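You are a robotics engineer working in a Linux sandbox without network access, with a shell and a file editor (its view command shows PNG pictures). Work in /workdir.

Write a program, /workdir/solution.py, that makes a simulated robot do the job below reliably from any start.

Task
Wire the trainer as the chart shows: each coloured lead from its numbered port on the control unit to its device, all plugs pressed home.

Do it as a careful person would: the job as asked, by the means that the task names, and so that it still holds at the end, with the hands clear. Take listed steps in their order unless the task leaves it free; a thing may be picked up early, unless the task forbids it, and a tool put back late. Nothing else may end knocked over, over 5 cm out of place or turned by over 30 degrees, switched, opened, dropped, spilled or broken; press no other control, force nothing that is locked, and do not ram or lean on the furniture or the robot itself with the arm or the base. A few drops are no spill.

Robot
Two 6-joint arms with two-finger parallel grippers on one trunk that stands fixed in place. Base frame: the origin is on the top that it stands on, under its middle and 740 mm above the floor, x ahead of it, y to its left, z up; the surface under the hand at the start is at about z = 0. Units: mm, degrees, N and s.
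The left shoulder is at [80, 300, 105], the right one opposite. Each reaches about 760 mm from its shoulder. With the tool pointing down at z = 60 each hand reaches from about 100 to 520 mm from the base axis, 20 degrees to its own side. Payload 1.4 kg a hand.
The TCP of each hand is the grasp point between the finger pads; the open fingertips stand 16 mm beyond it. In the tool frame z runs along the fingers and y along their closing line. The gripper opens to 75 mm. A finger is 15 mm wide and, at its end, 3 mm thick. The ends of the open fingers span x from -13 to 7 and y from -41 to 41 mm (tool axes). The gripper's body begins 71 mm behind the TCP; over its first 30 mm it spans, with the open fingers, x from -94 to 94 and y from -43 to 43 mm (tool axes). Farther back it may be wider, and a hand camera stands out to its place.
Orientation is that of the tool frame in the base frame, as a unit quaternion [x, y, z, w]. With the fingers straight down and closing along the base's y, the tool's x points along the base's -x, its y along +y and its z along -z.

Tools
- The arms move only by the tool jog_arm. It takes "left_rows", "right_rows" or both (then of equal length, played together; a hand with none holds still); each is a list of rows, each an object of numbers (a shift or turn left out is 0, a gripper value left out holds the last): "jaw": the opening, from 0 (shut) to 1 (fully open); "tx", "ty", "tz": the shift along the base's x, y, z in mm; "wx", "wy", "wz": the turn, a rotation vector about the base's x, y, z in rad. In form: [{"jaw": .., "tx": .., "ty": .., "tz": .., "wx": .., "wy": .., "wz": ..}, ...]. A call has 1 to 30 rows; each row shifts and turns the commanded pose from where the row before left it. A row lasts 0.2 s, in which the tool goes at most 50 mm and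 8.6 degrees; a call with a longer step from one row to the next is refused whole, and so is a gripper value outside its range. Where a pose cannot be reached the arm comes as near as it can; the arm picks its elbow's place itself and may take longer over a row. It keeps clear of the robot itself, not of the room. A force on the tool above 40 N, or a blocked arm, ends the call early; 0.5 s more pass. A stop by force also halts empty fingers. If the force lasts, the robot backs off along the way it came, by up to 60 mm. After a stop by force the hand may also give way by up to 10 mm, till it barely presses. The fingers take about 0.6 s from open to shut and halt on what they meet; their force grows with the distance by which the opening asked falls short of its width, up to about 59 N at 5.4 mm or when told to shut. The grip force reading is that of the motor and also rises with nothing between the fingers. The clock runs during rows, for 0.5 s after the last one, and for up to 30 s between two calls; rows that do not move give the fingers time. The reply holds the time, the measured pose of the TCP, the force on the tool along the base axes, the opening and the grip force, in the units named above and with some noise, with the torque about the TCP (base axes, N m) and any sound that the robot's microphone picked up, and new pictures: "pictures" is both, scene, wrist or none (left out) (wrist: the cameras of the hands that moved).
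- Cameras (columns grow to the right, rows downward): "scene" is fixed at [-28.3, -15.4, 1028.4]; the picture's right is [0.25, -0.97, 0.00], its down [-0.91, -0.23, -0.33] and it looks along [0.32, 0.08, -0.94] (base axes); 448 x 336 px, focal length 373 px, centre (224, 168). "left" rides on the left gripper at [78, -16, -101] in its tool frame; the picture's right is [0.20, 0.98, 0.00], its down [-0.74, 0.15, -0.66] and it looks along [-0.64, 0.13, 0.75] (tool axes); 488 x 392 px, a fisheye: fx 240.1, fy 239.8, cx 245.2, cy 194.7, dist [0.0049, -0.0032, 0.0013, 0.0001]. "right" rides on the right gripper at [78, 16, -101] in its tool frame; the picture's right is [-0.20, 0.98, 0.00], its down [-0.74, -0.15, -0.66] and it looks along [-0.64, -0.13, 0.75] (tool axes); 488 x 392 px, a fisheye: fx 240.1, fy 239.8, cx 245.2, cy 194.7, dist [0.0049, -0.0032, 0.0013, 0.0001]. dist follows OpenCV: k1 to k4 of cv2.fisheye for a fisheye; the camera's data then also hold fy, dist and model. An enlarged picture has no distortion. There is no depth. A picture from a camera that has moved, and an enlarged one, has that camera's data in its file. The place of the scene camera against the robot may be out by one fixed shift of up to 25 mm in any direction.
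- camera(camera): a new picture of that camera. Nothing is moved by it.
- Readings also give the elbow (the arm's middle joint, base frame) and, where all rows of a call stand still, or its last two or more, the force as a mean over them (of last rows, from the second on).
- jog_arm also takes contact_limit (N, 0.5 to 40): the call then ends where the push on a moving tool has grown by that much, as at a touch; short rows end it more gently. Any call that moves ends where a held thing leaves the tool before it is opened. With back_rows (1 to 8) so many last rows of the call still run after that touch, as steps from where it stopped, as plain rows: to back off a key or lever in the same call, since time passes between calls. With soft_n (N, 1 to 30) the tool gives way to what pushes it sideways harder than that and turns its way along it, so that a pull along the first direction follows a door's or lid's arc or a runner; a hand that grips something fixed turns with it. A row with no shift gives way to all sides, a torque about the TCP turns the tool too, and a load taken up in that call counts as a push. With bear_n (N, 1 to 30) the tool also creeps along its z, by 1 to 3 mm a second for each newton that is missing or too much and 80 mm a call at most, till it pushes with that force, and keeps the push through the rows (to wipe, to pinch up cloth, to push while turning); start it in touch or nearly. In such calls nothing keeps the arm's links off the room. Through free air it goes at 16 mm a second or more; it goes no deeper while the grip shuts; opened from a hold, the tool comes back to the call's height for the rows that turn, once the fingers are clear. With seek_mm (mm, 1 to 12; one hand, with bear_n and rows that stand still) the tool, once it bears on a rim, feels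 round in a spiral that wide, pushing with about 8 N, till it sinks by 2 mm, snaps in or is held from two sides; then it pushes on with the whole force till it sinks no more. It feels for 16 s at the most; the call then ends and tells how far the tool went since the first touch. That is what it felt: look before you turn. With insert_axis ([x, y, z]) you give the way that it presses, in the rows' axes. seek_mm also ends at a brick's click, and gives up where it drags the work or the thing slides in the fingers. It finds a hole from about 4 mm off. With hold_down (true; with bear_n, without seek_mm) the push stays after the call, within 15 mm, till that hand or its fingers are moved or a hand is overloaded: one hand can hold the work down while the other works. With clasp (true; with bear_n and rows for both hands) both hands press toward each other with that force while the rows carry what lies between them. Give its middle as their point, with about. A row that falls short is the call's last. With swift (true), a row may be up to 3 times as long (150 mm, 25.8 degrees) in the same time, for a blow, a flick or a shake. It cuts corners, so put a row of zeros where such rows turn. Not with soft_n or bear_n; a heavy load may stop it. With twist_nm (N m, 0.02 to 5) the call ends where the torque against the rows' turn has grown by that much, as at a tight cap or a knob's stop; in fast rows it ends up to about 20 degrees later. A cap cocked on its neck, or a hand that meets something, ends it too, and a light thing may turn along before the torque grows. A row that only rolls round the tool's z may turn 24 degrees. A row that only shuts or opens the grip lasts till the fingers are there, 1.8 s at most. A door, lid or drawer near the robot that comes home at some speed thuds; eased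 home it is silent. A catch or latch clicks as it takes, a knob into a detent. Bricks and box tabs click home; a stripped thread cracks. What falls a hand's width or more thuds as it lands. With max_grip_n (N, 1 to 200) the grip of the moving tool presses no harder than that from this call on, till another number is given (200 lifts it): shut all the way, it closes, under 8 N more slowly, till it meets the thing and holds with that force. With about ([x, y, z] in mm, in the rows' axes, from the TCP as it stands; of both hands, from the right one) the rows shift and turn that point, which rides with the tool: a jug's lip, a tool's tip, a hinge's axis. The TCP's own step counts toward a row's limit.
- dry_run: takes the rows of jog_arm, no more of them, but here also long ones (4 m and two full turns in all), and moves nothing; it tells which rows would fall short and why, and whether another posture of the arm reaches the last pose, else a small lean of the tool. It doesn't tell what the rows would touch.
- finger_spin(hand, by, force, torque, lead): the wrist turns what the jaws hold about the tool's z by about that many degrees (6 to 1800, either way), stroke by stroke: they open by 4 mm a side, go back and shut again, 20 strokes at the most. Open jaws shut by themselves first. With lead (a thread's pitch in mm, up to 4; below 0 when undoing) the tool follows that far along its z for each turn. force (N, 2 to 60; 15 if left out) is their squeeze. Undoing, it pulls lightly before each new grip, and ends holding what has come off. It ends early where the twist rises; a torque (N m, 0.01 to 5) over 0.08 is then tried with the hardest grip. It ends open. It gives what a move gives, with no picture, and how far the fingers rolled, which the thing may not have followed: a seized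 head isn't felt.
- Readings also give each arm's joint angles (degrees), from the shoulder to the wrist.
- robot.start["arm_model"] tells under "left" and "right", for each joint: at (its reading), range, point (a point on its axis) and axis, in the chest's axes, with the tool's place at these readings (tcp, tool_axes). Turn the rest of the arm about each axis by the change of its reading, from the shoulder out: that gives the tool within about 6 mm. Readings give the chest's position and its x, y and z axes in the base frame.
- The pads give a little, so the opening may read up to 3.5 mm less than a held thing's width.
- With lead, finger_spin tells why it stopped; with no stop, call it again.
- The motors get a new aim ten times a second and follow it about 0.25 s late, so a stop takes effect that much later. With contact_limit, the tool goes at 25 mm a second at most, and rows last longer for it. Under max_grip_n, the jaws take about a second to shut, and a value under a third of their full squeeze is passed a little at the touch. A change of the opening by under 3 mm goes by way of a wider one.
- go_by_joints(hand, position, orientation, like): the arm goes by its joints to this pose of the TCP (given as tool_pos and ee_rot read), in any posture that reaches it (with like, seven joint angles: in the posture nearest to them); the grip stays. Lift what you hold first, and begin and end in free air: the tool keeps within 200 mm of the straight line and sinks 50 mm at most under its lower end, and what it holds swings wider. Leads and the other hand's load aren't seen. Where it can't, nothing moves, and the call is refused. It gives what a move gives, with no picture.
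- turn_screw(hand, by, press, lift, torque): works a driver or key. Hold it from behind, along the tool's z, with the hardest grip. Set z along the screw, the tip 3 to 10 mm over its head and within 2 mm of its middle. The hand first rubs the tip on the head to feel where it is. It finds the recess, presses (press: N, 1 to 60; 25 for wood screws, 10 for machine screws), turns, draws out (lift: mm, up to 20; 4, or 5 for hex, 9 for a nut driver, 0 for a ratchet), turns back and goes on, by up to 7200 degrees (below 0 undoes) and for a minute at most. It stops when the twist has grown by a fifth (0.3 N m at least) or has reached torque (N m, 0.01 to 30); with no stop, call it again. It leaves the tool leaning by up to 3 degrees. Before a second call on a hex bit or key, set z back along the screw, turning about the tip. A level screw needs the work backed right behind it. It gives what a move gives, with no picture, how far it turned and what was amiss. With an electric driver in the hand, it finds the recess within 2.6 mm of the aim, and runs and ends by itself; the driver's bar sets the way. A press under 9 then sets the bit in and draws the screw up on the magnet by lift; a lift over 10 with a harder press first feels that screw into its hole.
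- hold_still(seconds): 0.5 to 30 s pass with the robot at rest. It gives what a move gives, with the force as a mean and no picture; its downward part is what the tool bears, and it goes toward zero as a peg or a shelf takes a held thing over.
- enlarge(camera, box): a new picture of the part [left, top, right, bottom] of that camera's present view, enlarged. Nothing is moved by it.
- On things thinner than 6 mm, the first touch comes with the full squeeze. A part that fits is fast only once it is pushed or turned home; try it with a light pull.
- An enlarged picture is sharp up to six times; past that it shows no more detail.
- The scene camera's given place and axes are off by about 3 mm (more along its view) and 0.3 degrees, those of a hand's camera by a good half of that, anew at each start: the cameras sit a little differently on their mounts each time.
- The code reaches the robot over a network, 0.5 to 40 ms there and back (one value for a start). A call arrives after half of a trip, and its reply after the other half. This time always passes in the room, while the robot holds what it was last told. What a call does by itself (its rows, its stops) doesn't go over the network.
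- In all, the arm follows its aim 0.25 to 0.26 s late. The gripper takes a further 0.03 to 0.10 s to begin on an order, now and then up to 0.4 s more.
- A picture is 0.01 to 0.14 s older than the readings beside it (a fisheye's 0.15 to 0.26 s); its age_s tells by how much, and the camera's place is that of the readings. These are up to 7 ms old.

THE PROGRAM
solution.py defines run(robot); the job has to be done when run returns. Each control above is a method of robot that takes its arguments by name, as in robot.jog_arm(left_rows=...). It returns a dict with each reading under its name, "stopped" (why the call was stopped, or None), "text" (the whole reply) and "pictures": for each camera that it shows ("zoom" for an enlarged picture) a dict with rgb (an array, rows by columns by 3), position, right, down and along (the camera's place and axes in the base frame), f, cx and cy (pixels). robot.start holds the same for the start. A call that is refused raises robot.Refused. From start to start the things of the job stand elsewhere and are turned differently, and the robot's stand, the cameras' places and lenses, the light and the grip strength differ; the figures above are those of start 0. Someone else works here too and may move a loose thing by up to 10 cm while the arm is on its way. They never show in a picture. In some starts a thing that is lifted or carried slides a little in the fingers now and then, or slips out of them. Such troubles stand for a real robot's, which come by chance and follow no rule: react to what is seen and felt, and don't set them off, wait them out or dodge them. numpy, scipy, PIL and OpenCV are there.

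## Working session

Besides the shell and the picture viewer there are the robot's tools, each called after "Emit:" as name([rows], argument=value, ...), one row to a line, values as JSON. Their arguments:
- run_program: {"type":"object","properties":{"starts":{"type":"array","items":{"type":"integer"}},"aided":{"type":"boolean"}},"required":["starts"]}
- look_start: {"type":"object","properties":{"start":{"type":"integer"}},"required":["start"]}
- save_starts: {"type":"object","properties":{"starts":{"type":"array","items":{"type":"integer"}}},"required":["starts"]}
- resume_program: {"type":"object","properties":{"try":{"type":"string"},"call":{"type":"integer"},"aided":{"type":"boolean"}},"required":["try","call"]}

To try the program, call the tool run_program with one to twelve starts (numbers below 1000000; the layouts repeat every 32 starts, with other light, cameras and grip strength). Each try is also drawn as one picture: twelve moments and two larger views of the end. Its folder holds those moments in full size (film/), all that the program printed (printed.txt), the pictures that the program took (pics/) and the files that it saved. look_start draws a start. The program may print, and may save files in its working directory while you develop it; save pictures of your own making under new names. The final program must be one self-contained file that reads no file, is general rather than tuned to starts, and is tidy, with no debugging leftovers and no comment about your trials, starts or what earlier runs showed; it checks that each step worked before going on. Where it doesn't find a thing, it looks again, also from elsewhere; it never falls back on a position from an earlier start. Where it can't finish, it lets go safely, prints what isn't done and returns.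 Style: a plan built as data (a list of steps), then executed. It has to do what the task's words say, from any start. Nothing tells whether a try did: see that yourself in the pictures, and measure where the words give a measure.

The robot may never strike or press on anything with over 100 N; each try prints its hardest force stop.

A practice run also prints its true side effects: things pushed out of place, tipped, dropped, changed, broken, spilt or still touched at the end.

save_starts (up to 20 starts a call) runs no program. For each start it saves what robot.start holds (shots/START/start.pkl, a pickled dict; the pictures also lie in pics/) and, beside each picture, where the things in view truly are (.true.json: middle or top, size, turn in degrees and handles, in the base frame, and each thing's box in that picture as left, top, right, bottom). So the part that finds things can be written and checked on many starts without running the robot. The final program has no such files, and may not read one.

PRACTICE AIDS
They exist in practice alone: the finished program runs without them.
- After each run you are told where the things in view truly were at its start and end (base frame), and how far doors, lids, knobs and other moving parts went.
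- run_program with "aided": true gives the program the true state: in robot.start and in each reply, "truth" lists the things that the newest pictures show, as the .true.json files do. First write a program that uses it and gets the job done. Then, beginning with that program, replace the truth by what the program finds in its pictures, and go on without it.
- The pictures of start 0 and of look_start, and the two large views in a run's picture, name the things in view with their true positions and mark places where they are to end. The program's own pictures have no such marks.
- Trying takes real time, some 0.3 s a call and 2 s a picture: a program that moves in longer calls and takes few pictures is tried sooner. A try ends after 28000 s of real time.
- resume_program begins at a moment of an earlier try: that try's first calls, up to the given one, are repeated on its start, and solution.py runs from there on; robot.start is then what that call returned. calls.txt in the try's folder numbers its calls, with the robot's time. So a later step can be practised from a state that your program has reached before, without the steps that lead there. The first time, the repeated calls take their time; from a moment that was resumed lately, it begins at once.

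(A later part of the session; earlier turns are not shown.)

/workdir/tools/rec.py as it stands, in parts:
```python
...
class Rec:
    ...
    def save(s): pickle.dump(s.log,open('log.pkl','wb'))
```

Emit:
run_program(starts=[142,145,146,147,148,149,150,151,163,164,165,176])

```text
start 142: the program ran to its end; ended at 1345 s after 1189 calls; force stops 0; side effects: none; picture: runs/057_start142/film.png
truly, at the start (base frame, mm): red patch lead middle [213.0, -26.0, 3.0]; red plug middle [285.0, 76.0, 8.0], turned -54.0 degrees; red plug middle [332.0, 11.0, 8.0], turned -54.0 degrees; yellow patch lead middle [279.0, -258.0, 3.0]; yellow plug middle [398.0, -221.0, 8.0], turned -92.0 degrees; yellow plug middle [396.0, -301.0, 8.0], turned -92.0 degrees; blue patch lead middle [235.0, 233.0, 3.0]; blue plug middle [359.0, 229.0, 8.0], turned -111.0 degrees; blue plug middle [331.0, 154.0, 8.0], turned -111.0 degrees; green patch lead middle [264.0, -129.0, 3.0]; green plug middle [385.0, -100.0, 8.0], turned -95.0 degrees; green plug middle [378.0, -179.0, 8.0], turned -95.0 degrees; yellow block middle [405.0, -515.0, 13.0], turned -69.0 degrees; red block middle [305.0, -525.0, 13.0], turned -99.0 degrees; wiring chart middle [632.0, -5.0, 188.0], turned -90.0 degrees; upper arm link middle [392.0, -677.0, 162.0], turned to 0.0 degrees (shut 0.0, open 90.0)
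truly, at the end (base frame, mm): red patch lead middle [329.0, -55.0, 15.0]; red plug middle [430.0, 64.0, 34.0], turned -90.0 degrees; red plug middle [430.0, -180.0, 34.0], turned -90.0 degrees; yellow patch lead middle [331.0, 145.0, 16.0]; yellow plug middle [430.0, 275.0, 34.0], turned -90.0 degrees; yellow plug middle [430.0, 18.0, 34.0], turned -90.0 degrees; blue patch lead middle [331.0, -155.0, 16.0]; blue plug middle [430.0, -28.0, 34.0], turned -90.0 degrees; blue plug middle [430.0, -285.0, 34.0], turned -90.0 degrees; green patch lead middle [329.0, 47.0, 14.0]; green plug middle [430.0, 170.0, 34.0], turned -90.0 degrees; green plug middle [430.0, -74.0, 34.0], turned -90.0 degrees; red block middle [305.0, -525.0, 13.0], turned -99.0 degrees; forearm link middle [393.0, -678.0, 267.0], turned to -0.0 degrees (shut 0.0, open 90.0); yellow block middle [405.0, -515.0, 13.0], turned -69.0 degrees; suction wrist middle [391.0, -675.0, 338.0], turned to 0.0 degrees (shut 0.0, open 120.0)
truly, parts that move: upper arm link turns from 0 (shut) to 90 (open) degrees: 0 at the start, 0 to 0 on the way, 0 at the end; arm turret turns from -30 (shut) to 90 (open) degrees: -0 at the start, -0 to -0 on the way, -0 at the end; forearm link turns from 0 (shut) to 90 (open) degrees: -0 at the start, -0 to -0 on the way, -0 at the end; suction wrist turns from 0 (shut) to 120 (open) degrees: 0 at the start, 0 to 0 on the way, 0 at the end
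The chart shows: red from port 1 to MOTOR, yellow from port 2 to BEAM, blue from port 3 to VALVE, green from port 4 to COLOUR
Trying anew: the plug sits too far back in the fingers.
All leads are wired as the chart shows.

start 145: the program ran to its end; ended at 1167 s after 1039 calls; force stops 0; side effects: none; picture: runs/057_start145/film.png
truly, at the start (base frame, mm): red patch lead middle [231.0, 71.0, 3.0]; red plug middle [329.0, 147.0, 8.0], turned -71.0 degrees; red plug middle [355.0, 71.0, 8.0], turned -71.0 degrees; yellow patch lead middle [282.0, -291.0, 3.0]; yellow plug middle [364.0, -198.0, 8.0], turned -60.0 degrees; yellow plug middle [404.0, -268.0, 8.0], turned -60.0 degrees; blue patch lead middle [275.0, 173.0, 3.0]; blue plug middle [353.0, 261.0, 8.0], turned -52.0 degrees; blue plug middle [402.0, 198.0, 8.0], turned -52.0 degrees; green patch lead middle [279.0, -52.0, 3.0]; green plug middle [403.0, -43.0, 8.0], turned -104.0 degrees; green plug middle [384.0, -120.0, 8.0], turned -104.0 degrees; yellow block middle [405.0, -515.0, 13.0], turned -69.0 degrees; red block middle [305.0, -525.0, 13.0], turned -99.0 degrees; wiring chart middle [627.0, -25.0, 188.0], turned -89.0 degrees; upper arm link middle [392.0, -677.0, 162.0], turned to 0.0 degrees (shut 0.0, open 90.0)
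truly, at the end (base frame, mm): red patch lead middle [329.0, -56.0, 16.0]; red plug middle [430.0, 64.0, 34.0], turned -90.0 degrees; red plug middle [430.0, -180.0, 34.0], turned -90.0 degrees; yellow patch lead middle [332.0, 145.0, 15.0]; yellow plug middle [430.0, 275.0, 34.0], turned -90.0 degrees; yellow plug middle [430.0, 18.0, 34.0], turned -90.0 degrees; blue patch lead middle [332.0, -150.0, 16.0]; blue plug middle [430.0, -28.0, 34.0], turned -90.0 degrees; blue plug middle [430.0, -285.0, 34.0], turned -90.0 degrees; green patch lead middle [329.0, 49.0, 14.0]; green plug middle [430.0, 170.0, 34.0], turned -90.0 degrees; green plug middle [430.0, -74.0, 34.0], turned -90.0 degrees; red block middle [305.0, -525.0, 13.0], turned -99.0 degrees; yellow block middle [405.0, -515.0, 13.0], turned -69.0 degrees; upper arm link middle [392.0, -677.0, 162.0], turned to 0.0 degrees (shut 0.0, open 90.0); arm turret middle [392.0, -677.0, 61.0], turned to -0.0 degrees (shut -30.0, open 90.0)
truly, parts that move: upper arm link turns from 0 (shut) to 90 (open) degrees: 0 at the start, 0 to 0 on the way, 0 at the end; arm turret turns from -30 (shut) to 90 (open) degrees: -0 at the start, -0 to -0 on the way, -0 at the end; forearm link turns from 0 (shut) to 90 (open) degrees: -0 at the start, -0 to -0 on the way, -0 at the end
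The chart shows: red from port 1 to MOTOR, yellow from port 2 to BEAM, blue from port 3 to VALVE, green from port 4 to COLOUR
All leads are wired as the chart shows.

start 146: the program ran to its end; ended at 1194 s after 1033 calls; force stops 0; side effects: none; picture: runs/057_start146/film.png
truly, at the start (base frame, mm): red patch lead middle [275.0, -14.0, 3.0]; red plug middle [386.0, 42.0, 8.0], turned -82.0 degrees; red plug middle [398.0, -37.0, 8.0], turned -82.0 degrees; yellow patch lead middle [261.0, -139.0, 3.0]; yellow plug middle [384.0, -120.0, 8.0], turned -101.0 degrees; yellow plug middle [370.0, -199.0, 8.0], turned -100.0 degrees; blue patch lead middle [191.0, 237.0, 3.0]; blue plug middle [309.0, 276.0, 8.0], turned -90.0 degrees; blue plug middle [309.0, 196.0, 8.0], turned -90.0 degrees; green patch lead middle [253.0, -48.0, 4.0]; green plug middle [367.0, -2.0, 8.0], turned -81.0 degrees; green plug middle [375.0, -79.0, 8.0], turned -94.0 degrees; yellow block middle [455.0, -465.0, 13.0], turned -69.0 degrees; red block middle [355.0, -475.0, 13.0], turned -99.0 degrees; upper arm link middle [442.0, -627.0, 162.0], turned to 0.0 degrees (shut 0.0, open 90.0); arm turret middle [442.0, -627.0, 61.0], turned to -0.0 degrees (shut -30.0, open 90.0)
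truly, at the end (base frame, mm): red patch lead middle [379.0, -10.0, 14.0]; red plug middle [480.0, 114.0, 34.0], turned -90.0 degrees; red plug middle [480.0, -130.0, 34.0], turned -91.0 degrees; yellow patch lead middle [382.0, 195.0, 15.0]; yellow plug middle [480.0, 325.0, 34.0], turned -90.0 degrees; yellow plug middle [480.0, 68.0, 34.0], turned -90.0 degrees; blue patch lead middle [381.0, -104.0, 16.0]; blue plug middle [480.0, 22.0, 34.0], turned -90.0 degrees; blue plug middle [480.0, -235.0, 34.0], turned -90.0 degrees; green patch lead middle [379.0, 96.0, 14.0]; green plug middle [480.0, 220.0, 34.0], turned -90.0 degrees; green plug middle [480.0, -24.0, 34.0], turned -90.0 degrees; red block middle [355.0, -475.0, 13.0], turned -99.0 degrees; forearm link middle [443.0, -628.0, 267.0], turned to -0.0 degrees (shut 0.0, open 90.0); upper arm link middle [442.0, -627.0, 162.0], turned to 0.0 degrees (shut 0.0, open 90.0); yellow block middle [455.0, -465.0, 13.0], turned -69.0 degrees
truly, parts that move: upper arm link turns from 0 (shut) to 90 (open) degrees: 0 at the start, 0 to 0 on the way, 0 at the end; arm turret turns from -30 (shut) to 90 (open) degrees: -0 at the start, -0 to -0 on the way, -0 at the end; forearm link turns from 0 (shut) to 90 (open) degrees: -0 at the start, -0 to -0 on the way, -0 at the end; suction wrist turns from 0 (shut) to 120 (open) degrees: 0 at the start, 0 to 0 on the way, 0 at the end
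The chart shows: red from port 1 to MOTOR, yellow from port 2 to BEAM, blue from port 3 to VALVE, green from port 4 to COLOUR
All leads are wired as the chart shows.

start 147: the program ran to its end; ended at 1094 s after 973 calls; force stops 0; side effects: none; picture: runs/057_start147/film.png
truly, at the start (base frame, mm): red patch lead middle [273.0, 78.0, 4.0]; red plug middle [397.0, 75.0, 8.0], turned -110.0 degrees; red plug middle [371.0, 0.0, 8.0], turned -113.0 degrees; yellow patch lead middle [285.0, -342.0, 3.0]; yellow plug middle [398.0, -290.0, 8.0], turned -84.0 degrees; yellow plug middle [406.0, -370.0, 8.0], turned -84.0 degrees; blue patch lead middle [205.0, 129.0, 3.0]; blue plug middle [285.0, 225.0, 8.0], turned -59.0 degrees; blue plug middle [326.0, 156.0, 8.0], turned -59.0 degrees; green patch lead middle [235.0, -93.0, 3.0]; green plug middle [356.0, -64.0, 8.0], turned -95.0 degrees; green plug middle [349.0, -144.0, 8.0], turned -95.0 degrees; yellow block middle [405.0, -565.0, 13.0], turned -69.0 degrees; red block middle [305.0, -575.0, 13.0], turned -99.0 degrees; wiring chart middle [632.0, -55.0, 188.0], turned -90.0 degrees; upper arm link middle [392.0, -727.0, 162.0], turned to 0.0 degrees (shut 0.0, open 90.0)
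truly, at the end (base frame, mm): red patch lead middle [329.0, -106.0, 14.0]; red plug middle [430.0, 14.0, 34.0], turned -90.0 degrees; red plug middle [430.0, -230.0, 34.0], turned -90.0 degrees; yellow patch lead middle [332.0, 95.0, 15.0]; yellow plug middle [430.0, 225.0, 34.0], turned -90.0 degrees; yellow plug middle [430.0, -32.0, 34.0], turned -90.0 degrees; blue patch lead middle [331.0, -207.0, 17.0]; blue plug middle [430.0, -78.0, 34.0], turned -96.0 degrees; blue plug middle [430.0, -335.0, 33.0], turned -90.0 degrees; green patch lead middle [328.0, -3.0, 16.0]; green plug middle [430.0, 120.0, 33.0], turned -90.0 degrees; green plug middle [430.0, -124.0, 34.0], turned -90.0 degrees; red block middle [305.0, -575.0, 13.0], turned -99.0 degrees; yellow block middle [405.0, -565.0, 13.0], turned -69.0 degrees; forearm link middle [393.0, -728.0, 267.0], turned to -0.0 degrees (shut 0.0, open 90.0); upper arm link middle [392.0, -727.0, 162.0], turned to 0.0 degrees (shut 0.0, open 90.0)
truly, parts that move: upper arm link turns from 0 (shut) to 90 (open) degrees: 0 at the start, 0 to 0 on the way, 0 at the end; forearm link turns from 0 (shut) to 90 (open) degrees: -0 at the start, -0 to -0 on the way, -0 at the end; arm turret turns from -30 (shut) to 90 (open) degrees: -0 at the start, -0 to -0 on the way, -0 at the end
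The chart shows: red from port 1 to MOTOR, yellow from port 2 to BEAM, blue from port 3 to VALVE, green from port 4 to COLOUR
All leads are wired as the chart shows.

start 148: the program ran to its end; ended at 1148 s after 1026 calls; force stops 0; side effects: none; picture: runs/057_start148/film.png
truly, at the start (base frame, mm): red patch lead middle [247.0, 97.0, 3.0]; red plug middle [362.0, 143.0, 8.0], turned -87.0 degrees; red plug middle [367.0, 63.0, 8.0], turned -87.0 degrees; yellow patch lead middle [282.0, -236.0, 3.0]; yellow plug middle [379.0, -158.0, 8.0], turned -70.0 degrees; yellow plug middle [406.0, -233.0, 8.0], turned -70.0 degrees; blue patch lead middle [263.0, 381.0, 3.0]; blue plug middle [384.0, 349.0, 8.0], turned -124.0 degrees; blue plug middle [339.0, 282.0, 8.0], turned -124.0 degrees; green patch lead middle [316.0, -41.0, 3.0]; green plug middle [440.0, -34.0, 8.0], turned -105.0 degrees; green plug middle [419.0, -111.0, 8.0], turned -105.0 degrees; yellow block middle [455.0, -465.0, 13.0], turned -69.0 degrees; red block middle [355.0, -475.0, 13.0], turned -99.0 degrees; upper arm link middle [442.0, -627.0, 162.0], turned to 0.0 degrees (shut 0.0, open 90.0); arm turret middle [442.0, -627.0, 61.0], turned to -0.0 degrees (shut -30.0, open 90.0)
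truly, at the end (base frame, mm): red patch lead middle [378.0, -9.0, 16.0]; red plug middle [480.0, 114.0, 34.0], turned -90.0 degrees; red plug middle [480.0, -130.0, 34.0], turned -90.0 degrees; yellow patch lead middle [382.0, 195.0, 14.0]; yellow plug middle [480.0, 325.0, 34.0], turned -90.0 degrees; yellow plug middle [480.0, 68.0, 34.0], turned -90.0 degrees; blue patch lead middle [381.0, -104.0, 16.0]; blue plug middle [480.0, 22.0, 34.0], turned -90.0 degrees; blue plug middle [480.0, -235.0, 34.0], turned -90.0 degrees; green patch lead middle [379.0, 97.0, 14.0]; green plug middle [480.0, 220.0, 34.0], turned -90.0 degrees; green plug middle [480.0, -24.0, 34.0], turned -90.0 degrees; red block middle [355.0, -475.0, 13.0], turned -99.0 degrees; upper arm link middle [442.0, -627.0, 162.0], turned to 0.0 degrees (shut 0.0, open 90.0); yellow block middle [455.0, -465.0, 13.0], turned -69.0 degrees; arm turret middle [442.0, -627.0, 61.0], turned to -0.0 degrees (shut -30.0, open 90.0)
truly, parts that move: upper arm link turns from 0 (shut) to 90 (open) degrees: 0 at the start, 0 to 0 on the way, 0 at the end; arm turret turns from -30 (shut) to 90 (open) degrees: -0 at the start, -0 to -0 on the way, -0 at the end; forearm link turns from 0 (shut) to 90 (open) degrees: -0 at the start, -0 to -0 on the way, -0 at the end; suction wrist turns from 0 (shut) to 120 (open) degrees: 0 at the start, 0 to 0 on the way, 0 at the end
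The chart shows: red from port 1 to MOTOR, yellow from port 2 to BEAM, blue from port 3 to VALVE, green from port 4 to COLOUR
All leads are wired as the chart shows.

start 149: the program ran to its end; ended at 1139 s after 1005 calls; force stops 0; side effects: none; picture: runs/057_start149/film.png
truly, at the start (base frame, mm): red patch lead middle [195.0, 12.0, 3.0]; red plug middle [305.0, 70.0, 8.0], turned -81.0 degrees; red plug middle [317.0, -9.0, 8.0], turned -81.0 degrees; yellow patch lead middle [273.0, -315.0, 3.0]; yellow plug middle [352.0, -219.0, 8.0], turned -58.0 degrees; yellow plug middle [394.0, -287.0, 8.0], turned -58.0 degrees; blue patch lead middle [209.0, 257.0, 3.0]; blue plug middle [331.0, 232.0, 8.0], turned -120.0 degrees; blue plug middle [291.0, 163.0, 8.0], turned -120.0 degrees; green patch lead middle [250.0, -105.0, 3.0]; green plug middle [374.0, -92.0, 8.0], turned -103.0 degrees; green plug middle [356.0, -170.0, 8.0], turned -103.0 degrees; yellow block middle [405.0, -515.0, 13.0], turned -69.0 degrees; red block middle [305.0, -525.0, 13.0], turned -99.0 degrees; wiring chart middle [630.0, -38.0, 188.0], turned -90.0 degrees; upper arm link middle [392.0, -677.0, 162.0], turned to 0.0 degrees (shut 0.0, open 90.0)
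truly, at the end (base frame, mm): red patch lead middle [328.0, -59.0, 16.0]; red plug middle [430.0, 64.0, 34.0], turned -90.0 degrees; red plug middle [430.0, -180.0, 34.0], turned -90.0 degrees; yellow patch lead middle [332.0, 145.0, 14.0]; yellow plug middle [430.0, 275.0, 34.0], turned -90.0 degrees; yellow plug middle [430.0, 18.0, 34.0], turned -90.0 degrees; blue patch lead middle [331.0, -155.0, 16.0]; blue plug middle [430.0, -28.0, 34.0], turned -90.0 degrees; blue plug middle [430.0, -285.0, 34.0], turned -90.0 degrees; green patch lead middle [329.0, 47.0, 14.0]; green plug middle [430.0, 170.0, 34.0], turned -90.0 degrees; green plug middle [430.0, -74.0, 34.0], turned -90.0 degrees; red block middle [305.0, -525.0, 13.0], turned -99.0 degrees; yellow block middle [405.0, -515.0, 13.0], turned -69.0 degrees; forearm link middle [393.0, -678.0, 267.0], turned to -0.0 degrees (shut 0.0, open 90.0); upper arm link middle [392.0, -677.0, 162.0], turned to 0.0 degrees (shut 0.0, open 90.0)
truly, parts that move: upper arm link turns from 0 (shut) to 90 (open) degrees: 0 at the start, 0 to 0 on the way, 0 at the end; arm turret turns from -30 (shut) to 90 (open) degrees: -0 at the start, -0 to -0 on the way, -0 at the end; forearm link turns from 0 (shut) to 90 (open) degrees: -0 at the start, -0 to -0 on the way, -0 at the end
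The chart shows: red from port 1 to MOTOR, yellow from port 2 to BEAM, blue from port 3 to VALVE, green from port 4 to COLOUR
All leads are wired as the chart shows.

start 150: the program ran to its end; ended at 1126 s after 1002 calls; force stops 0; side effects: none; picture: runs/057_start150/film.png
truly, at the start (base frame, mm): red patch lead middle [216.0, 223.0, 3.0]; red plug middle [340.0, 210.0, 8.0], turned -115.0 degrees; red plug middle [307.0, 137.0, 8.0], turned -115.0 degrees; yellow patch lead middle [168.0, -62.0, 4.0]; yellow plug middle [276.0, 1.0, 8.0], turned -78.0 degrees; yellow plug middle [291.0, -78.0, 8.0], turned -78.0 degrees; blue patch lead middle [280.0, 358.0, 3.0]; blue plug middle [371.0, 442.0, 8.0], turned -66.0 degrees; blue plug middle [404.0, 369.0, 8.0], turned -66.0 degrees; green patch lead middle [297.0, -74.0, 3.0]; green plug middle [415.0, -34.0, 8.0], turned -90.0 degrees; green plug middle [415.0, -114.0, 8.0], turned -90.0 degrees; yellow block middle [405.0, -415.0, 13.0], turned -69.0 degrees; red block middle [305.0, -425.0, 13.0], turned -99.0 degrees; upper arm link middle [392.0, -577.0, 162.0], turned to 0.0 degrees (shut 0.0, open 90.0); arm turret middle [392.0, -577.0, 61.0], turned to -0.0 degrees (shut -30.0, open 90.0)
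truly, at the end (base frame, mm): red patch lead middle [329.0, 43.0, 14.0]; red plug middle [430.0, 164.0, 34.0], turned -90.0 degrees; red plug middle [430.0, -80.0, 34.0], turned -90.0 degrees; yellow patch lead middle [332.0, 245.0, 15.0]; yellow plug middle [429.0, 375.0, 33.0], turned -90.0 degrees; yellow plug middle [429.0, 118.0, 33.0], turned -90.0 degrees; blue patch lead middle [331.0, -56.0, 17.0]; blue plug middle [430.0, 72.0, 33.0], turned -90.0 degrees; blue plug middle [430.0, -185.0, 34.0], turned -90.0 degrees; green patch lead middle [329.0, 146.0, 14.0]; green plug middle [430.0, 270.0, 34.0], turned -90.0 degrees; green plug middle [430.0, 26.0, 34.0], turned -90.0 degrees; forearm link middle [393.0, -578.0, 267.0], turned to -0.0 degrees (shut 0.0, open 90.0); upper arm link middle [392.0, -577.0, 162.0], turned to 0.0 degrees (shut 0.0, open 90.0); red block middle [305.0, -425.0, 13.0], turned -99.0 degrees; arm turret middle [392.0, -577.0, 61.0], turned to -0.0 degrees (shut -30.0, open 90.0)
truly, parts that move: upper arm link turns from 0 (shut) to 90 (open) degrees: 0 at the start, 0 to 0 on the way, 0 at the end; arm turret turns from -30 (shut) to 90 (open) degrees: -0 at the start, -0 to -0 on the way, -0 at the end; forearm link turns from 0 (shut) to 90 (open) degrees: -0 at the start, -0 to -0 on the way, -0 at the end; suction wrist turns from 0 (shut) to 120 (open) degrees: 0 at the start, 0 to 0 on the way, 0 at the end
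The chart shows: red from port 1 to MOTOR, yellow from port 2 to BEAM, blue from port 3 to VALVE, green from port 4 to COLOUR
All leads are wired as the chart shows.

start 151: the program ran to its end; ended at 1008 s after 866 calls; force stops 0; side effects: none; picture: runs/057_start151/film.png
truly, at the start (base frame, mm): red patch lead middle [195.0, -83.0, 3.0]; red plug middle [314.0, -53.0, 8.0], turned -93.0 degrees; red plug middle [311.0, -133.0, 8.0], turned -98.0 degrees; yellow patch lead middle [204.0, -187.0, 3.0]; yellow plug middle [322.0, -227.0, 8.0], turned -128.0 degrees; yellow plug middle [274.0, -290.0, 8.0], turned -127.0 degrees; blue patch lead middle [262.0, 238.0, 3.0]; blue plug middle [385.0, 254.0, 8.0], turned -102.0 degrees; blue plug middle [369.0, 175.0, 8.0], turned -102.0 degrees; green patch lead middle [278.0, -89.0, 9.0]; green plug middle [398.0, -86.0, 8.0], turned -106.0 degrees; green plug middle [377.0, -163.0, 8.0], turned -106.0 degrees; yellow block middle [405.0, -565.0, 13.0], turned -69.0 degrees; red block middle [305.0, -575.0, 13.0], turned -99.0 degrees; wiring chart middle [631.0, -36.0, 188.0], turned -88.0 degrees; upper arm link middle [392.0, -727.0, 162.0], turned to 0.0 degrees (shut 0.0, open 90.0)
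truly, at the end (base frame, mm): red patch lead middle [329.0, -109.0, 14.0]; red plug middle [430.0, 14.0, 34.0], turned -90.0 degrees; red plug middle [430.0, -230.0, 34.0], turned -90.0 degrees; yellow patch lead middle [331.0, 95.0, 16.0]; yellow plug middle [430.0, 225.0, 34.0], turned -90.0 degrees; yellow plug middle [430.0, -32.0, 34.0], turned -90.0 degrees; blue patch lead middle [331.0, -204.0, 15.0]; blue plug middle [430.0, -78.0, 34.0], turned -90.0 degrees; blue plug middle [430.0, -335.0, 33.0], turned -90.0 degrees; green patch lead middle [328.0, -3.0, 18.0]; green plug middle [430.0, 120.0, 34.0], turned -90.0 degrees; green plug middle [430.0, -124.0, 34.0], turned -90.0 degrees; red block middle [305.0, -575.0, 13.0], turned -99.0 degrees; yellow block middle [405.0, -565.0, 13.0], turned -69.0 degrees; forearm link middle [393.0, -728.0, 267.0], turned to -0.0 degrees (shut 0.0, open 90.0); upper arm link middle [392.0, -727.0, 162.0], turned to 0.0 degrees (shut 0.0, open 90.0)
truly, parts that move: upper arm link turns from 0 (shut) to 90 (open) degrees: 0 at the start, 0 to 0 on the way, 0 at the end; forearm link turns from 0 (shut) to 90 (open) degrees: -0 at the start, -0 to -0 on the way, -0 at the end; arm turret turns from -30 (shut) to 90 (open) degrees: -0 at the start, -0 to -0 on the way, -0 at the end
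The chart shows: red from port 1 to MOTOR, yellow from port 2 to BEAM, blue from port 3 to VALVE, green from port 4 to COLOUR
All leads are wired as the chart shows.

start 163: the program ran to its end; ended at 1132 s after 1006 calls; force stops 0; side effects: none; picture: runs/057_start163/film.png
truly, at the start (base frame, mm): red patch lead middle [291.0, 166.0, 3.0]; red plug middle [415.0, 177.0, 8.0], turned -104.0 degrees; red plug middle [396.0, 99.0, 8.0], turned -104.0 degrees; yellow patch lead middle [254.0, -187.0, 3.0]; yellow plug middle [378.0, -175.0, 8.0], turned -103.0 degrees; yellow plug middle [359.0, -253.0, 8.0], turned -103.0 degrees; blue patch lead middle [194.0, 353.0, 3.0]; blue plug middle [318.0, 353.0, 8.0], turned -108.0 degrees; blue plug middle [293.0, 277.0, 8.0], turned -108.0 degrees; green patch lead middle [249.0, -30.0, 3.0]; green plug middle [361.0, 24.0, 8.0], turned -83.0 degrees; green plug middle [371.0, -56.0, 8.0], turned -83.0 degrees; yellow block middle [405.0, -465.0, 13.0], turned -69.0 degrees; red block middle [305.0, -475.0, 13.0], turned -99.0 degrees; wiring chart middle [625.0, 39.0, 188.0], turned -90.0 degrees; upper arm link middle [392.0, -627.0, 162.0], turned to 0.0 degrees (shut 0.0, open 90.0)
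truly, at the end (base frame, mm): red patch lead middle [329.0, -6.0, 13.0]; red plug middle [430.0, 114.0, 34.0], turned -90.0 degrees; red plug middle [430.0, -130.0, 34.0], turned -90.0 degrees; yellow patch lead middle [332.0, 195.0, 14.0]; yellow plug middle [430.0, 325.0, 34.0], turned -90.0 degrees; yellow plug middle [430.0, 68.0, 34.0], turned -90.0 degrees; blue patch lead middle [331.0, -104.0, 16.0]; blue plug middle [430.0, 22.0, 34.0], turned -90.0 degrees; blue plug middle [430.0, -235.0, 34.0], turned -90.0 degrees; green patch lead middle [328.0, 96.0, 15.0]; green plug middle [430.0, 220.0, 34.0], turned -90.0 degrees; green plug middle [430.0, -24.0, 34.0], turned -90.0 degrees; red block middle [305.0, -475.0, 13.0], turned -99.0 degrees; upper arm link middle [392.0, -627.0, 162.0], turned to 0.0 degrees (shut 0.0, open 90.0); yellow block middle [405.0, -465.0, 13.0], turned -69.0 degrees; arm turret middle [392.0, -627.0, 61.0], turned to -0.0 degrees (shut -30.0, open 90.0)
truly, parts that move: upper arm link turns from 0 (shut) to 90 (open) degrees: 0 at the start, 0 to 0 on the way, 0 at the end; arm turret turns from -30 (shut) to 90 (open) degrees: -0 at the start, -0 to -0 on the way, -0 at the end; forearm link turns from 0 (shut) to 90 (open) degrees: -0 at the start, -0 to -0 on the way, -0 at the end; suction wrist turns from 0 (shut) to 120 (open) degrees: 0 at the start, 0 to 0 on the way, 0 at the end
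The chart shows: red from port 1 to MOTOR, yellow from port 2 to BEAM, blue from port 3 to VALVE, green from port 4 to COLOUR
All leads are wired as the chart shows.

start 164: the program ran to its end; ended at 1255 s after 1083 calls; force stops 0; side effects: none; picture: runs/057_start164/film.png
truly, at the start (base frame, mm): red patch lead middle [287.0, 88.0, 3.0]; red plug middle [401.0, 139.0, 8.0], turned -84.0 degrees; red plug middle [409.0, 59.0, 8.0], turned -84.0 degrees; yellow patch lead middle [265.0, -207.0, 4.0]; yellow plug middle [382.0, -248.0, 8.0], turned -128.0 degrees; yellow plug middle [333.0, -311.0, 8.0], turned -128.0 degrees; blue patch lead middle [182.0, 138.0, 4.0]; blue plug middle [302.0, 170.0, 8.0], turned -93.0 degrees; blue plug middle [299.0, 92.0, 8.0], turned -96.0 degrees; green patch lead middle [216.0, -133.0, 4.0]; green plug middle [304.0, -45.0, 8.0], turned -64.0 degrees; green plug middle [339.0, -116.0, 8.0], turned -64.0 degrees; yellow block middle [405.0, -515.0, 13.0], turned -69.0 degrees; red block middle [305.0, -525.0, 13.0], turned -99.0 degrees; wiring chart middle [632.0, -5.0, 188.0], turned -90.0 degrees; upper arm link middle [392.0, -677.0, 162.0], turned to 0.0 degrees (shut 0.0, open 90.0)
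truly, at the end (base frame, mm): red patch lead middle [329.0, -57.0, 14.0]; red plug middle [430.0, 64.0, 34.0], turned -90.0 degrees; red plug middle [430.0, -180.0, 34.0], turned -90.0 degrees; yellow patch lead middle [331.0, 147.0, 16.0]; yellow plug middle [430.0, 275.0, 34.0], turned -90.0 degrees; yellow plug middle [430.0, 18.0, 34.0], turned -90.0 degrees; blue patch lead middle [331.0, -154.0, 16.0]; blue plug middle [430.0, -28.0, 34.0], turned -90.0 degrees; blue plug middle [430.0, -285.0, 34.0], turned -90.0 degrees; green patch lead middle [329.0, 46.0, 15.0]; green plug middle [430.0, 170.0, 34.0], turned -90.0 degrees; green plug middle [430.0, -74.0, 34.0], turned -90.0 degrees; red block middle [305.0, -525.0, 13.0], turned -99.0 degrees; forearm link middle [393.0, -678.0, 267.0], turned to -0.0 degrees (shut 0.0, open 90.0); yellow block middle [405.0, -515.0, 13.0], turned -69.0 degrees; upper arm link middle [392.0, -677.0, 162.0], turned to 0.0 degrees (shut 0.0, open 90.0)
truly, parts that move: upper arm link turns from 0 (shut) to 90 (open) degrees: 0 at the start, 0 to 0 on the way, 0 at the end; arm turret turns from -30 (shut) to 90 (open) degrees: -0 at the start, -0 to -0 on the way, -0 at the end; forearm link turns from 0 (shut) to 90 (open) degrees: -0 at the start, -0 to -0 on the way, -0 at the end; suction wrist turns from 0 (shut) to 120 (open) degrees: 0 at the start, 0 to 0 on the way, 0 at the end
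The chart shows: red from port 1 to MOTOR, yellow from port 2 to BEAM, blue from port 3 to VALVE, green from port 4 to COLOUR
All leads are wired as the chart shows.

start 165: the program ran to its end; ended at 1350 s after 1167 calls; force stops 0; side effects: none; picture: runs/057_start165/film.png
truly, at the start (base frame, mm): red patch lead middle [268.0, 11.0, 3.0]; red plug middle [392.0, 27.0, 8.0], turned -100.0 degrees; red plug middle [376.0, -51.0, 8.0], turned -103.0 degrees; yellow patch lead middle [274.0, -290.0, 4.0]; yellow plug middle [388.0, -334.0, 8.0], turned -127.0 degrees; yellow plug middle [338.0, -397.0, 8.0], turned -131.0 degrees; blue patch lead middle [225.0, 94.0, 4.0]; blue plug middle [347.0, 153.0, 8.0], turned -73.0 degrees; blue plug middle [336.0, 68.0, 8.0], turned -76.0 degrees; green patch lead middle [306.0, -223.0, 4.0]; green plug middle [404.0, -149.0, 8.0], turned -71.0 degrees; green plug middle [433.0, -224.0, 8.0], turned -73.0 degrees; wiring chart middle [680.0, -82.0, 188.0], turned -88.0 degrees; yellow block middle [455.0, -615.0, 13.0], turned -69.0 degrees; red block middle [355.0, -625.0, 13.0], turned -99.0 degrees
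truly, at the end (base frame, mm): red patch lead middle [378.0, -156.0, 17.0]; red plug middle [480.0, -36.0, 34.0], turned -90.0 degrees; red plug middle [480.0, -280.0, 34.0], turned -90.0 degrees; yellow patch lead middle [382.0, 45.0, 14.0]; yellow plug middle [480.0, 175.0, 34.0], turned -90.0 degrees; yellow plug middle [480.0, -82.0, 34.0], turned -90.0 degrees; blue patch lead middle [382.0, -255.0, 15.0]; blue plug middle [480.0, -128.0, 34.0], turned -90.0 degrees; blue plug middle [480.0, -385.0, 34.0], turned -90.0 degrees; green patch lead middle [379.0, -54.0, 15.0]; green plug middle [480.0, 70.0, 34.0], turned -90.0 degrees; green plug middle [480.0, -174.0, 34.0], turned -90.0 degrees; red block middle [355.0, -625.0, 13.0], turned -99.0 degrees; yellow block middle [455.0, -615.0, 13.0], turned -69.0 degrees; forearm link middle [443.0, -778.0, 267.0], turned to -0.0 degrees (shut 0.0, open 90.0); upper arm link middle [442.0, -777.0, 162.0], turned to 0.0 degrees (shut 0.0, open 90.0)
truly, parts that move: forearm link turns from 0 (shut) to 90 (open) degrees: -0 at the start, -0 to -0 on the way, -0 at the end; suction wrist turns from 0 (shut) to 120 (open) degrees: 0 at the start, 0 to 0 on the way, 0 at the end; arm turret turns from -30 (shut) to 90 (open) degrees: -0 at the start, -0 to -0 on the way, -0 at the end; upper arm link turns from 0 (shut) to 90 (open) degrees: 0 at the start, 0 to 0 on the way, 0 at the end
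The chart shows: red from port 1 to MOTOR, yellow from port 2 to BEAM, blue from port 3 to VALVE, green from port 4 to COLOUR
All leads are wired as the chart shows.

start 176: the program ran to its end; ended at 1512 s after 1283 calls; force stops 0; side effects: none; picture: runs/057_start176/film.png
truly, at the start (base frame, mm): red patch lead middle [285.0, 39.0, 3.0]; red plug middle [368.0, 132.0, 8.0], turned -60.0 degrees; red plug middle [407.0, 62.0, 8.0], turned -60.0 degrees; yellow patch lead middle [164.0, -156.0, 3.0]; yellow plug middle [283.0, -191.0, 8.0], turned -125.0 degrees; yellow plug middle [237.0, -256.0, 8.0], turned -125.0 degrees; blue patch lead middle [156.0, 118.0, 3.0]; blue plug middle [264.0, 181.0, 8.0], turned -78.0 degrees; blue plug middle [280.0, 102.0, 8.0], turned -78.0 degrees; green patch lead middle [269.0, -86.0, 3.0]; green plug middle [385.0, -40.0, 8.0], turned -87.0 degrees; green plug middle [389.0, -120.0, 8.0], turned -87.0 degrees; yellow block middle [405.0, -515.0, 13.0], turned -69.0 degrees; red block middle [305.0, -525.0, 13.0], turned -99.0 degrees; wiring chart middle [624.0, -49.0, 188.0], turned -89.0 degrees; upper arm link middle [392.0, -677.0, 162.0], turned to 0.0 degrees (shut 0.0, open 90.0)
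truly, at the end (base frame, mm): red patch lead middle [330.0, -46.0, 19.0]; red plug middle [430.0, 64.0, 34.0], turned -90.0 degrees; red plug middle [430.0, -180.0, 34.0], turned -90.0 degrees; yellow patch lead middle [344.0, 154.0, 34.0]; yellow plug middle [430.0, 275.0, 34.0], turned 152.0 degrees; yellow plug middle [430.0, 18.0, 34.0], turned 89.0 degrees; blue patch lead middle [331.0, -157.0, 17.0]; blue plug middle [430.0, -28.0, 34.0], turned -113.0 degrees; blue plug middle [430.0, -285.0, 34.0], turned -90.0 degrees; green patch lead middle [329.0, 49.0, 14.0]; green plug middle [430.0, 170.0, 34.0], turned -90.0 degrees; green plug middle [430.0, -74.0, 34.0], turned -90.0 degrees; red block middle [305.0, -525.0, 13.0], turned -99.0 degrees; yellow block middle [405.0, -515.0, 13.0], turned -69.0 degrees; forearm link middle [393.0, -678.0, 267.0], turned to -0.0 degrees (shut 0.0, open 90.0); upper arm link middle [392.0, -677.0, 162.0], turned to 0.0 degrees (shut 0.0, open 90.0)
truly, parts that move: upper arm link turns from 0 (shut) to 90 (open) degrees: 0 at the start, 0 to 0 on the way, 0 at the end; arm turret turns from -30 (shut) to 90 (open) degrees: -0 at the start, -0 to -0 on the way, -0 at the end; forearm link turns from 0 (shut) to 90 (open) degrees: -0 at the start, -0 to -0 on the way, -0 at the end; suction wrist turns from 0 (shut) to 120 (open) degrees: 0 at the start, 0 to 0 on the way, 0 at the end
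The chart shows: red from port 1 to MOTOR, yellow from port 2 to BEAM, blue from port 3 to VALVE, green from port 4 to COLOUR
Trying anew: the lead is caught and holds the hand back.
Trying anew: the lead is caught and holds the hand back.
Trying anew: the lead is caught and holds the hand back.
Trying anew: the lead is caught and holds the hand back.
All leads are wired as the chart shows.
```

```bash
cd /workdir; cmp solution.py solution_056_final.py.bak && echo same; wc -l solution.py; ls runs/057_start176 runs/057_start142; cat runs/057_start176/printed.txt; echo ----; cat runs/057_start142/printed.txt
```

```text
same
1784 solution.py
runs/057_start142:
calls.txt
film
film.png
pics
printed.txt
solution.py

runs/057_start176:
calls.txt
film
film.png
pics
printed.txt
solution.py
The chart shows: red from port 1 to MOTOR, yellow from port 2 to BEAM, blue from port 3 to VALVE, green from port 4 to COLOUR
Trying anew: the lead is caught and holds the hand back.
Trying anew: the lead is caught and holds the hand back.
Trying anew: the lead is caught and holds the hand back.
Trying anew: the lead is caught and holds the hand back.
All leads are wired as the chart shows.
----
The chart shows: red from port 1 to MOTOR, yellow from port 2 to BEAM, blue from port 3 to VALVE, green from port 4 to COLOUR
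Trying anew: the plug sits too far back in the fingers.
All leads are wired as the chart shows.
```

View /workdir/runs/057_start176/film.png

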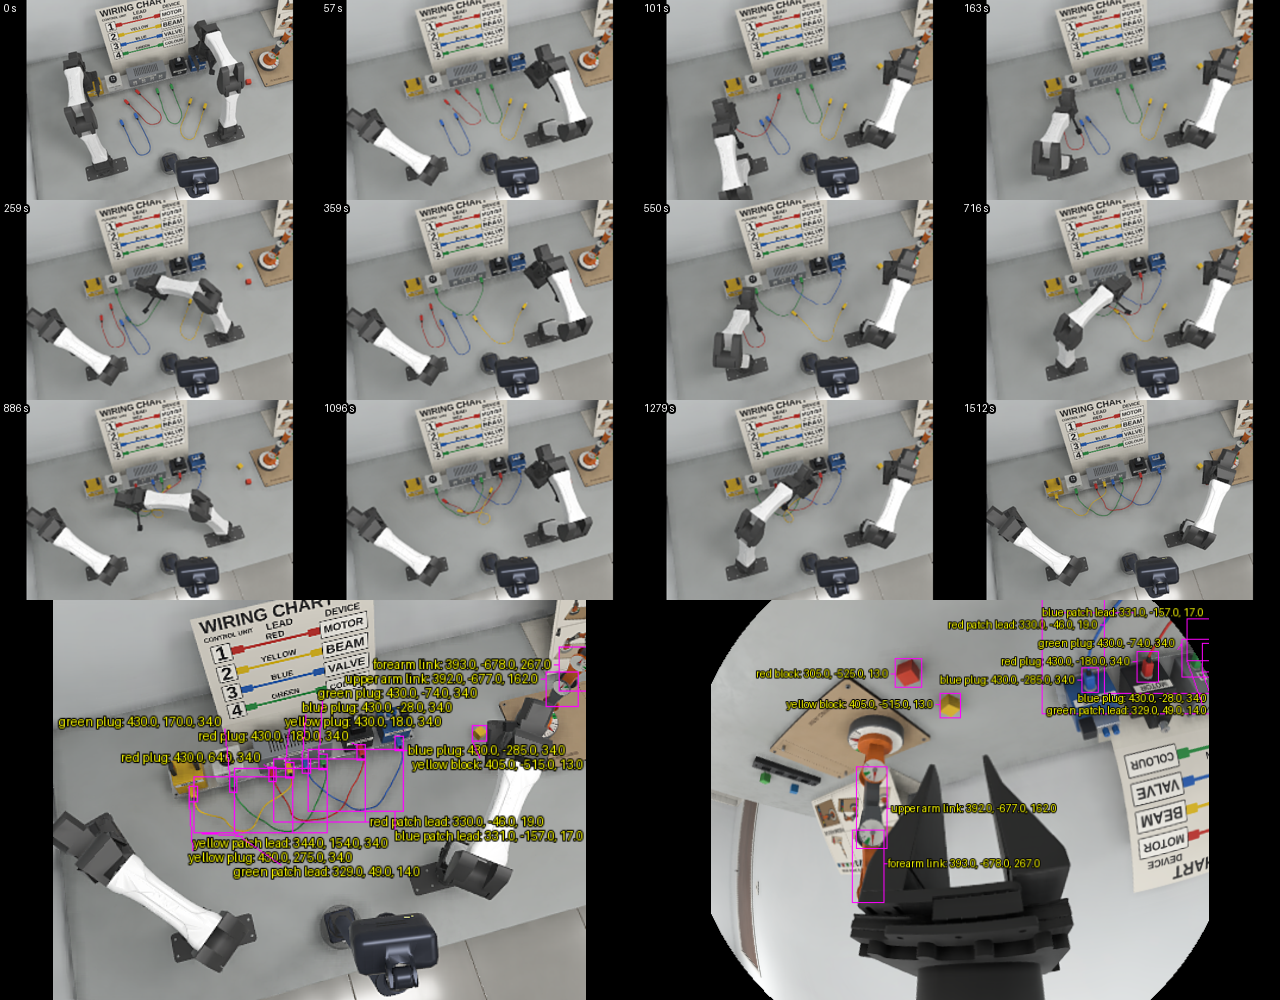

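```bash
cd /workdir; ls runs/057_start176/film; python3 - <<'E'
from PIL import Image
import glob
fs=sorted(glob.glob('runs/057_start176/film/*'))
print([(f.split('/')[-1],Image.open(f).size) for f in fs if f.endswith(('png','jpg'))])
fs=[f for f in fs if f.endswith(('png','jpg'))]
ims=[]
for i in (8,9,10,11):
    im=Image.open(fs[i]).convert('RGB'); w,h=im.size
    ims.append(im.crop((int(w*.18),int(h*.2),int(w*.72),int(h*.72))).resize((720,520),Image.LANCZOS))
o=Image.new('RGB',(1440,1040))
for k,im in enumerate(ims): o.paste(im,((k%2)*720,(k//2)*520))
o.save('/tmp/v176.png')
E
```

```text
00_0s.png
01_57s.png
02_101s.png
03_163s.png
04_259s.png
05_359s.png
06_550s.png
07_716s.png
08_886s.png
09_1096s.png
10_1279s.png
11_1512s.png
[('00_0s.png', (640, 400)), ('01_57s.png', (640, 400)), ('02_101s.png', (640, 400)), ('03_163s.png', (640, 400)), ('04_259s.png', (640, 400)), ('05_359s.png', (640, 400)), ('06_550s.png', (640, 400)), ('07_716s.png', (640, 400)), ('08_886s.png', (640, 400)), ('09_1096s.png', (640, 400)), ('10_1279s.png', (640, 400)), ('11_1512s.png', (640, 400))]
```

View /tmp/v176.png

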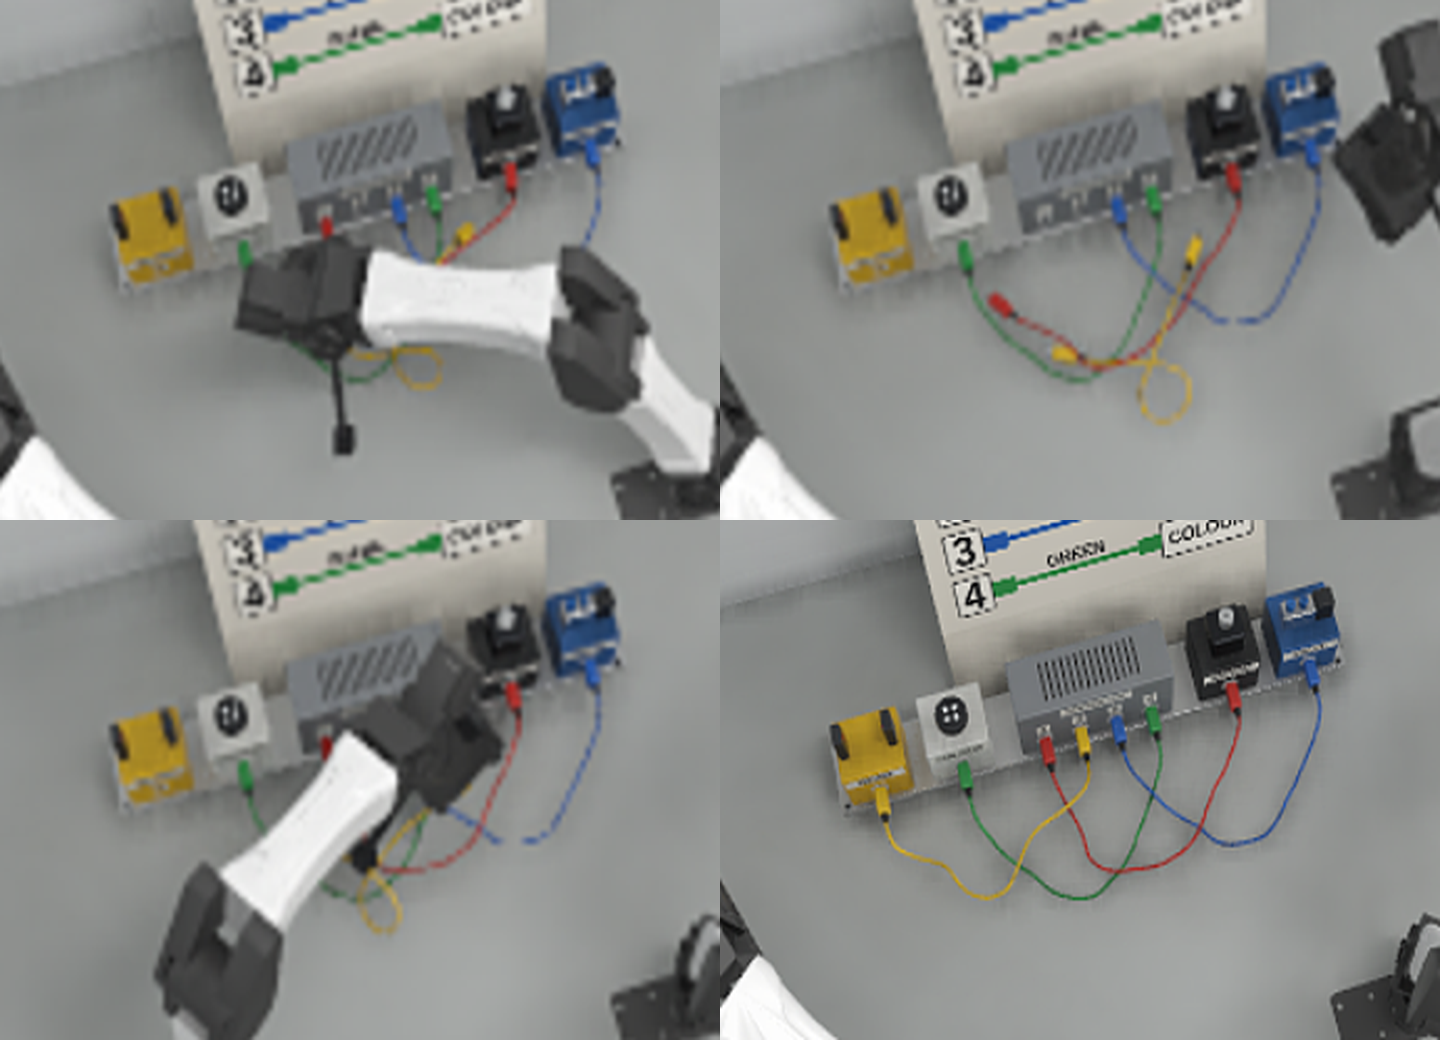

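View /workdir/runs/057_start142/film.png

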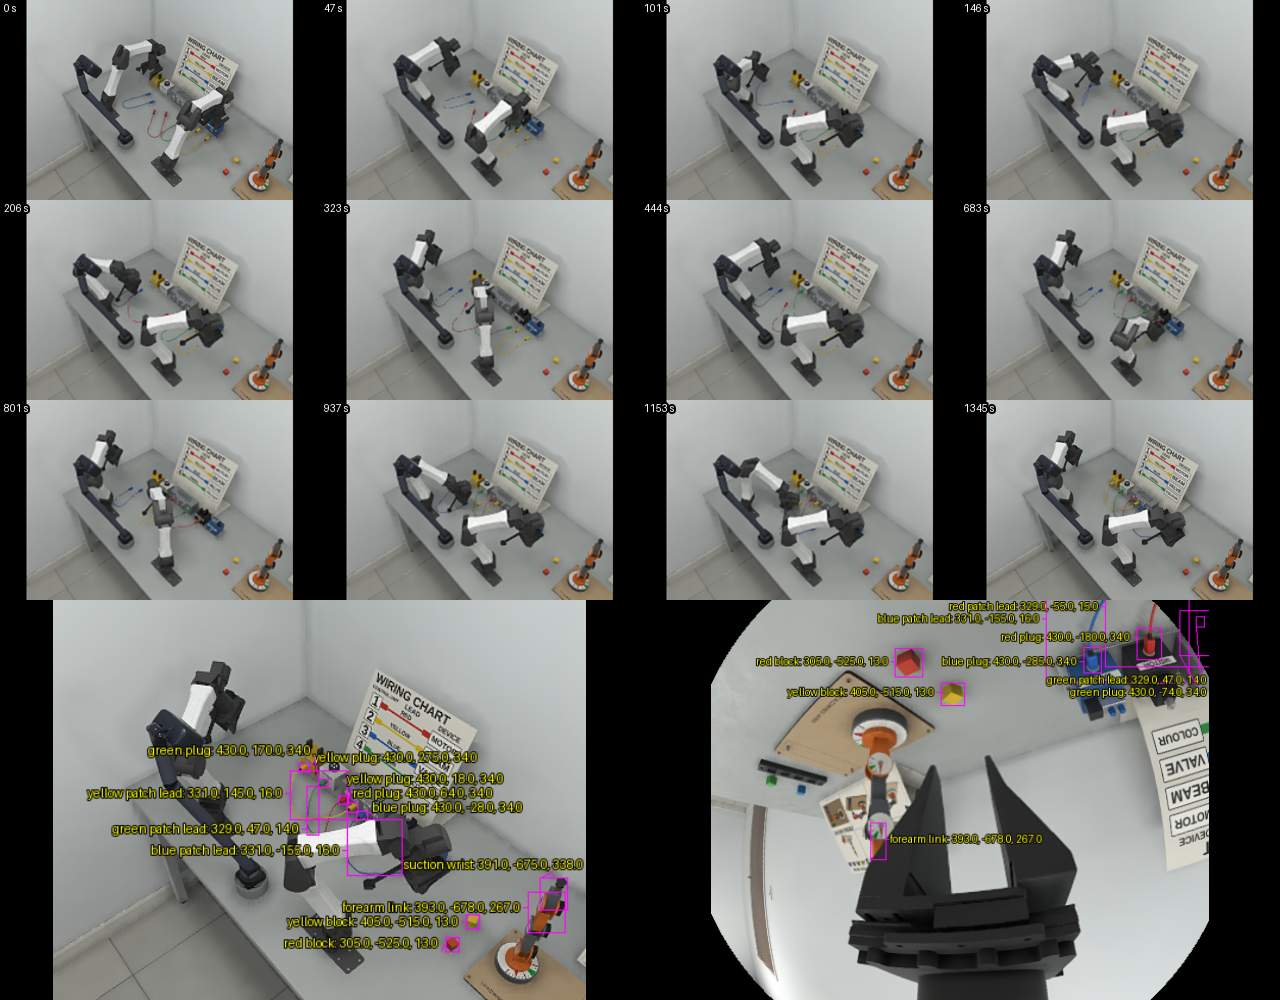

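```bash
cd /workdir; cmp solution.py solution_056_final.py.bak && echo same_as_backup; n=0; for d in runs/056_start* runs/057_start*; do cmp -s solution.py $d/solution.py && n=$((n+1)); done; echo "tries with this exact file: $n"; grep -l "All leads are wired" runs/05[67]_start*/printed.txt | wc -l; grep -v -e "^The chart shows" -e "^All leads are wired" runs/05[67]_start*/printed.txt; python3 -c "import ast;ast.parse(open('solution.py').read());print('parses')"
```

```text
same_as_backup
tries with this exact file: 24
24
runs/056_start133/printed.txt:Trying anew: the fingers shut on 0.0 mm, which is not the lead alone.
runs/056_start133/printed.txt:Trying anew: the fingers shut on 0.0 mm, which is not the lead alone.
runs/057_start142/printed.txt:Trying anew: the plug sits too far back in the fingers.
runs/057_start176/printed.txt:Trying anew: the lead is caught and holds the hand back.
runs/057_start176/printed.txt:Trying anew: the lead is caught and holds the hand back.
runs/057_start176/printed.txt:Trying anew: the lead is caught and holds the hand back.
runs/057_start176/printed.txt:Trying anew: the lead is caught and holds the hand back.
parses
```

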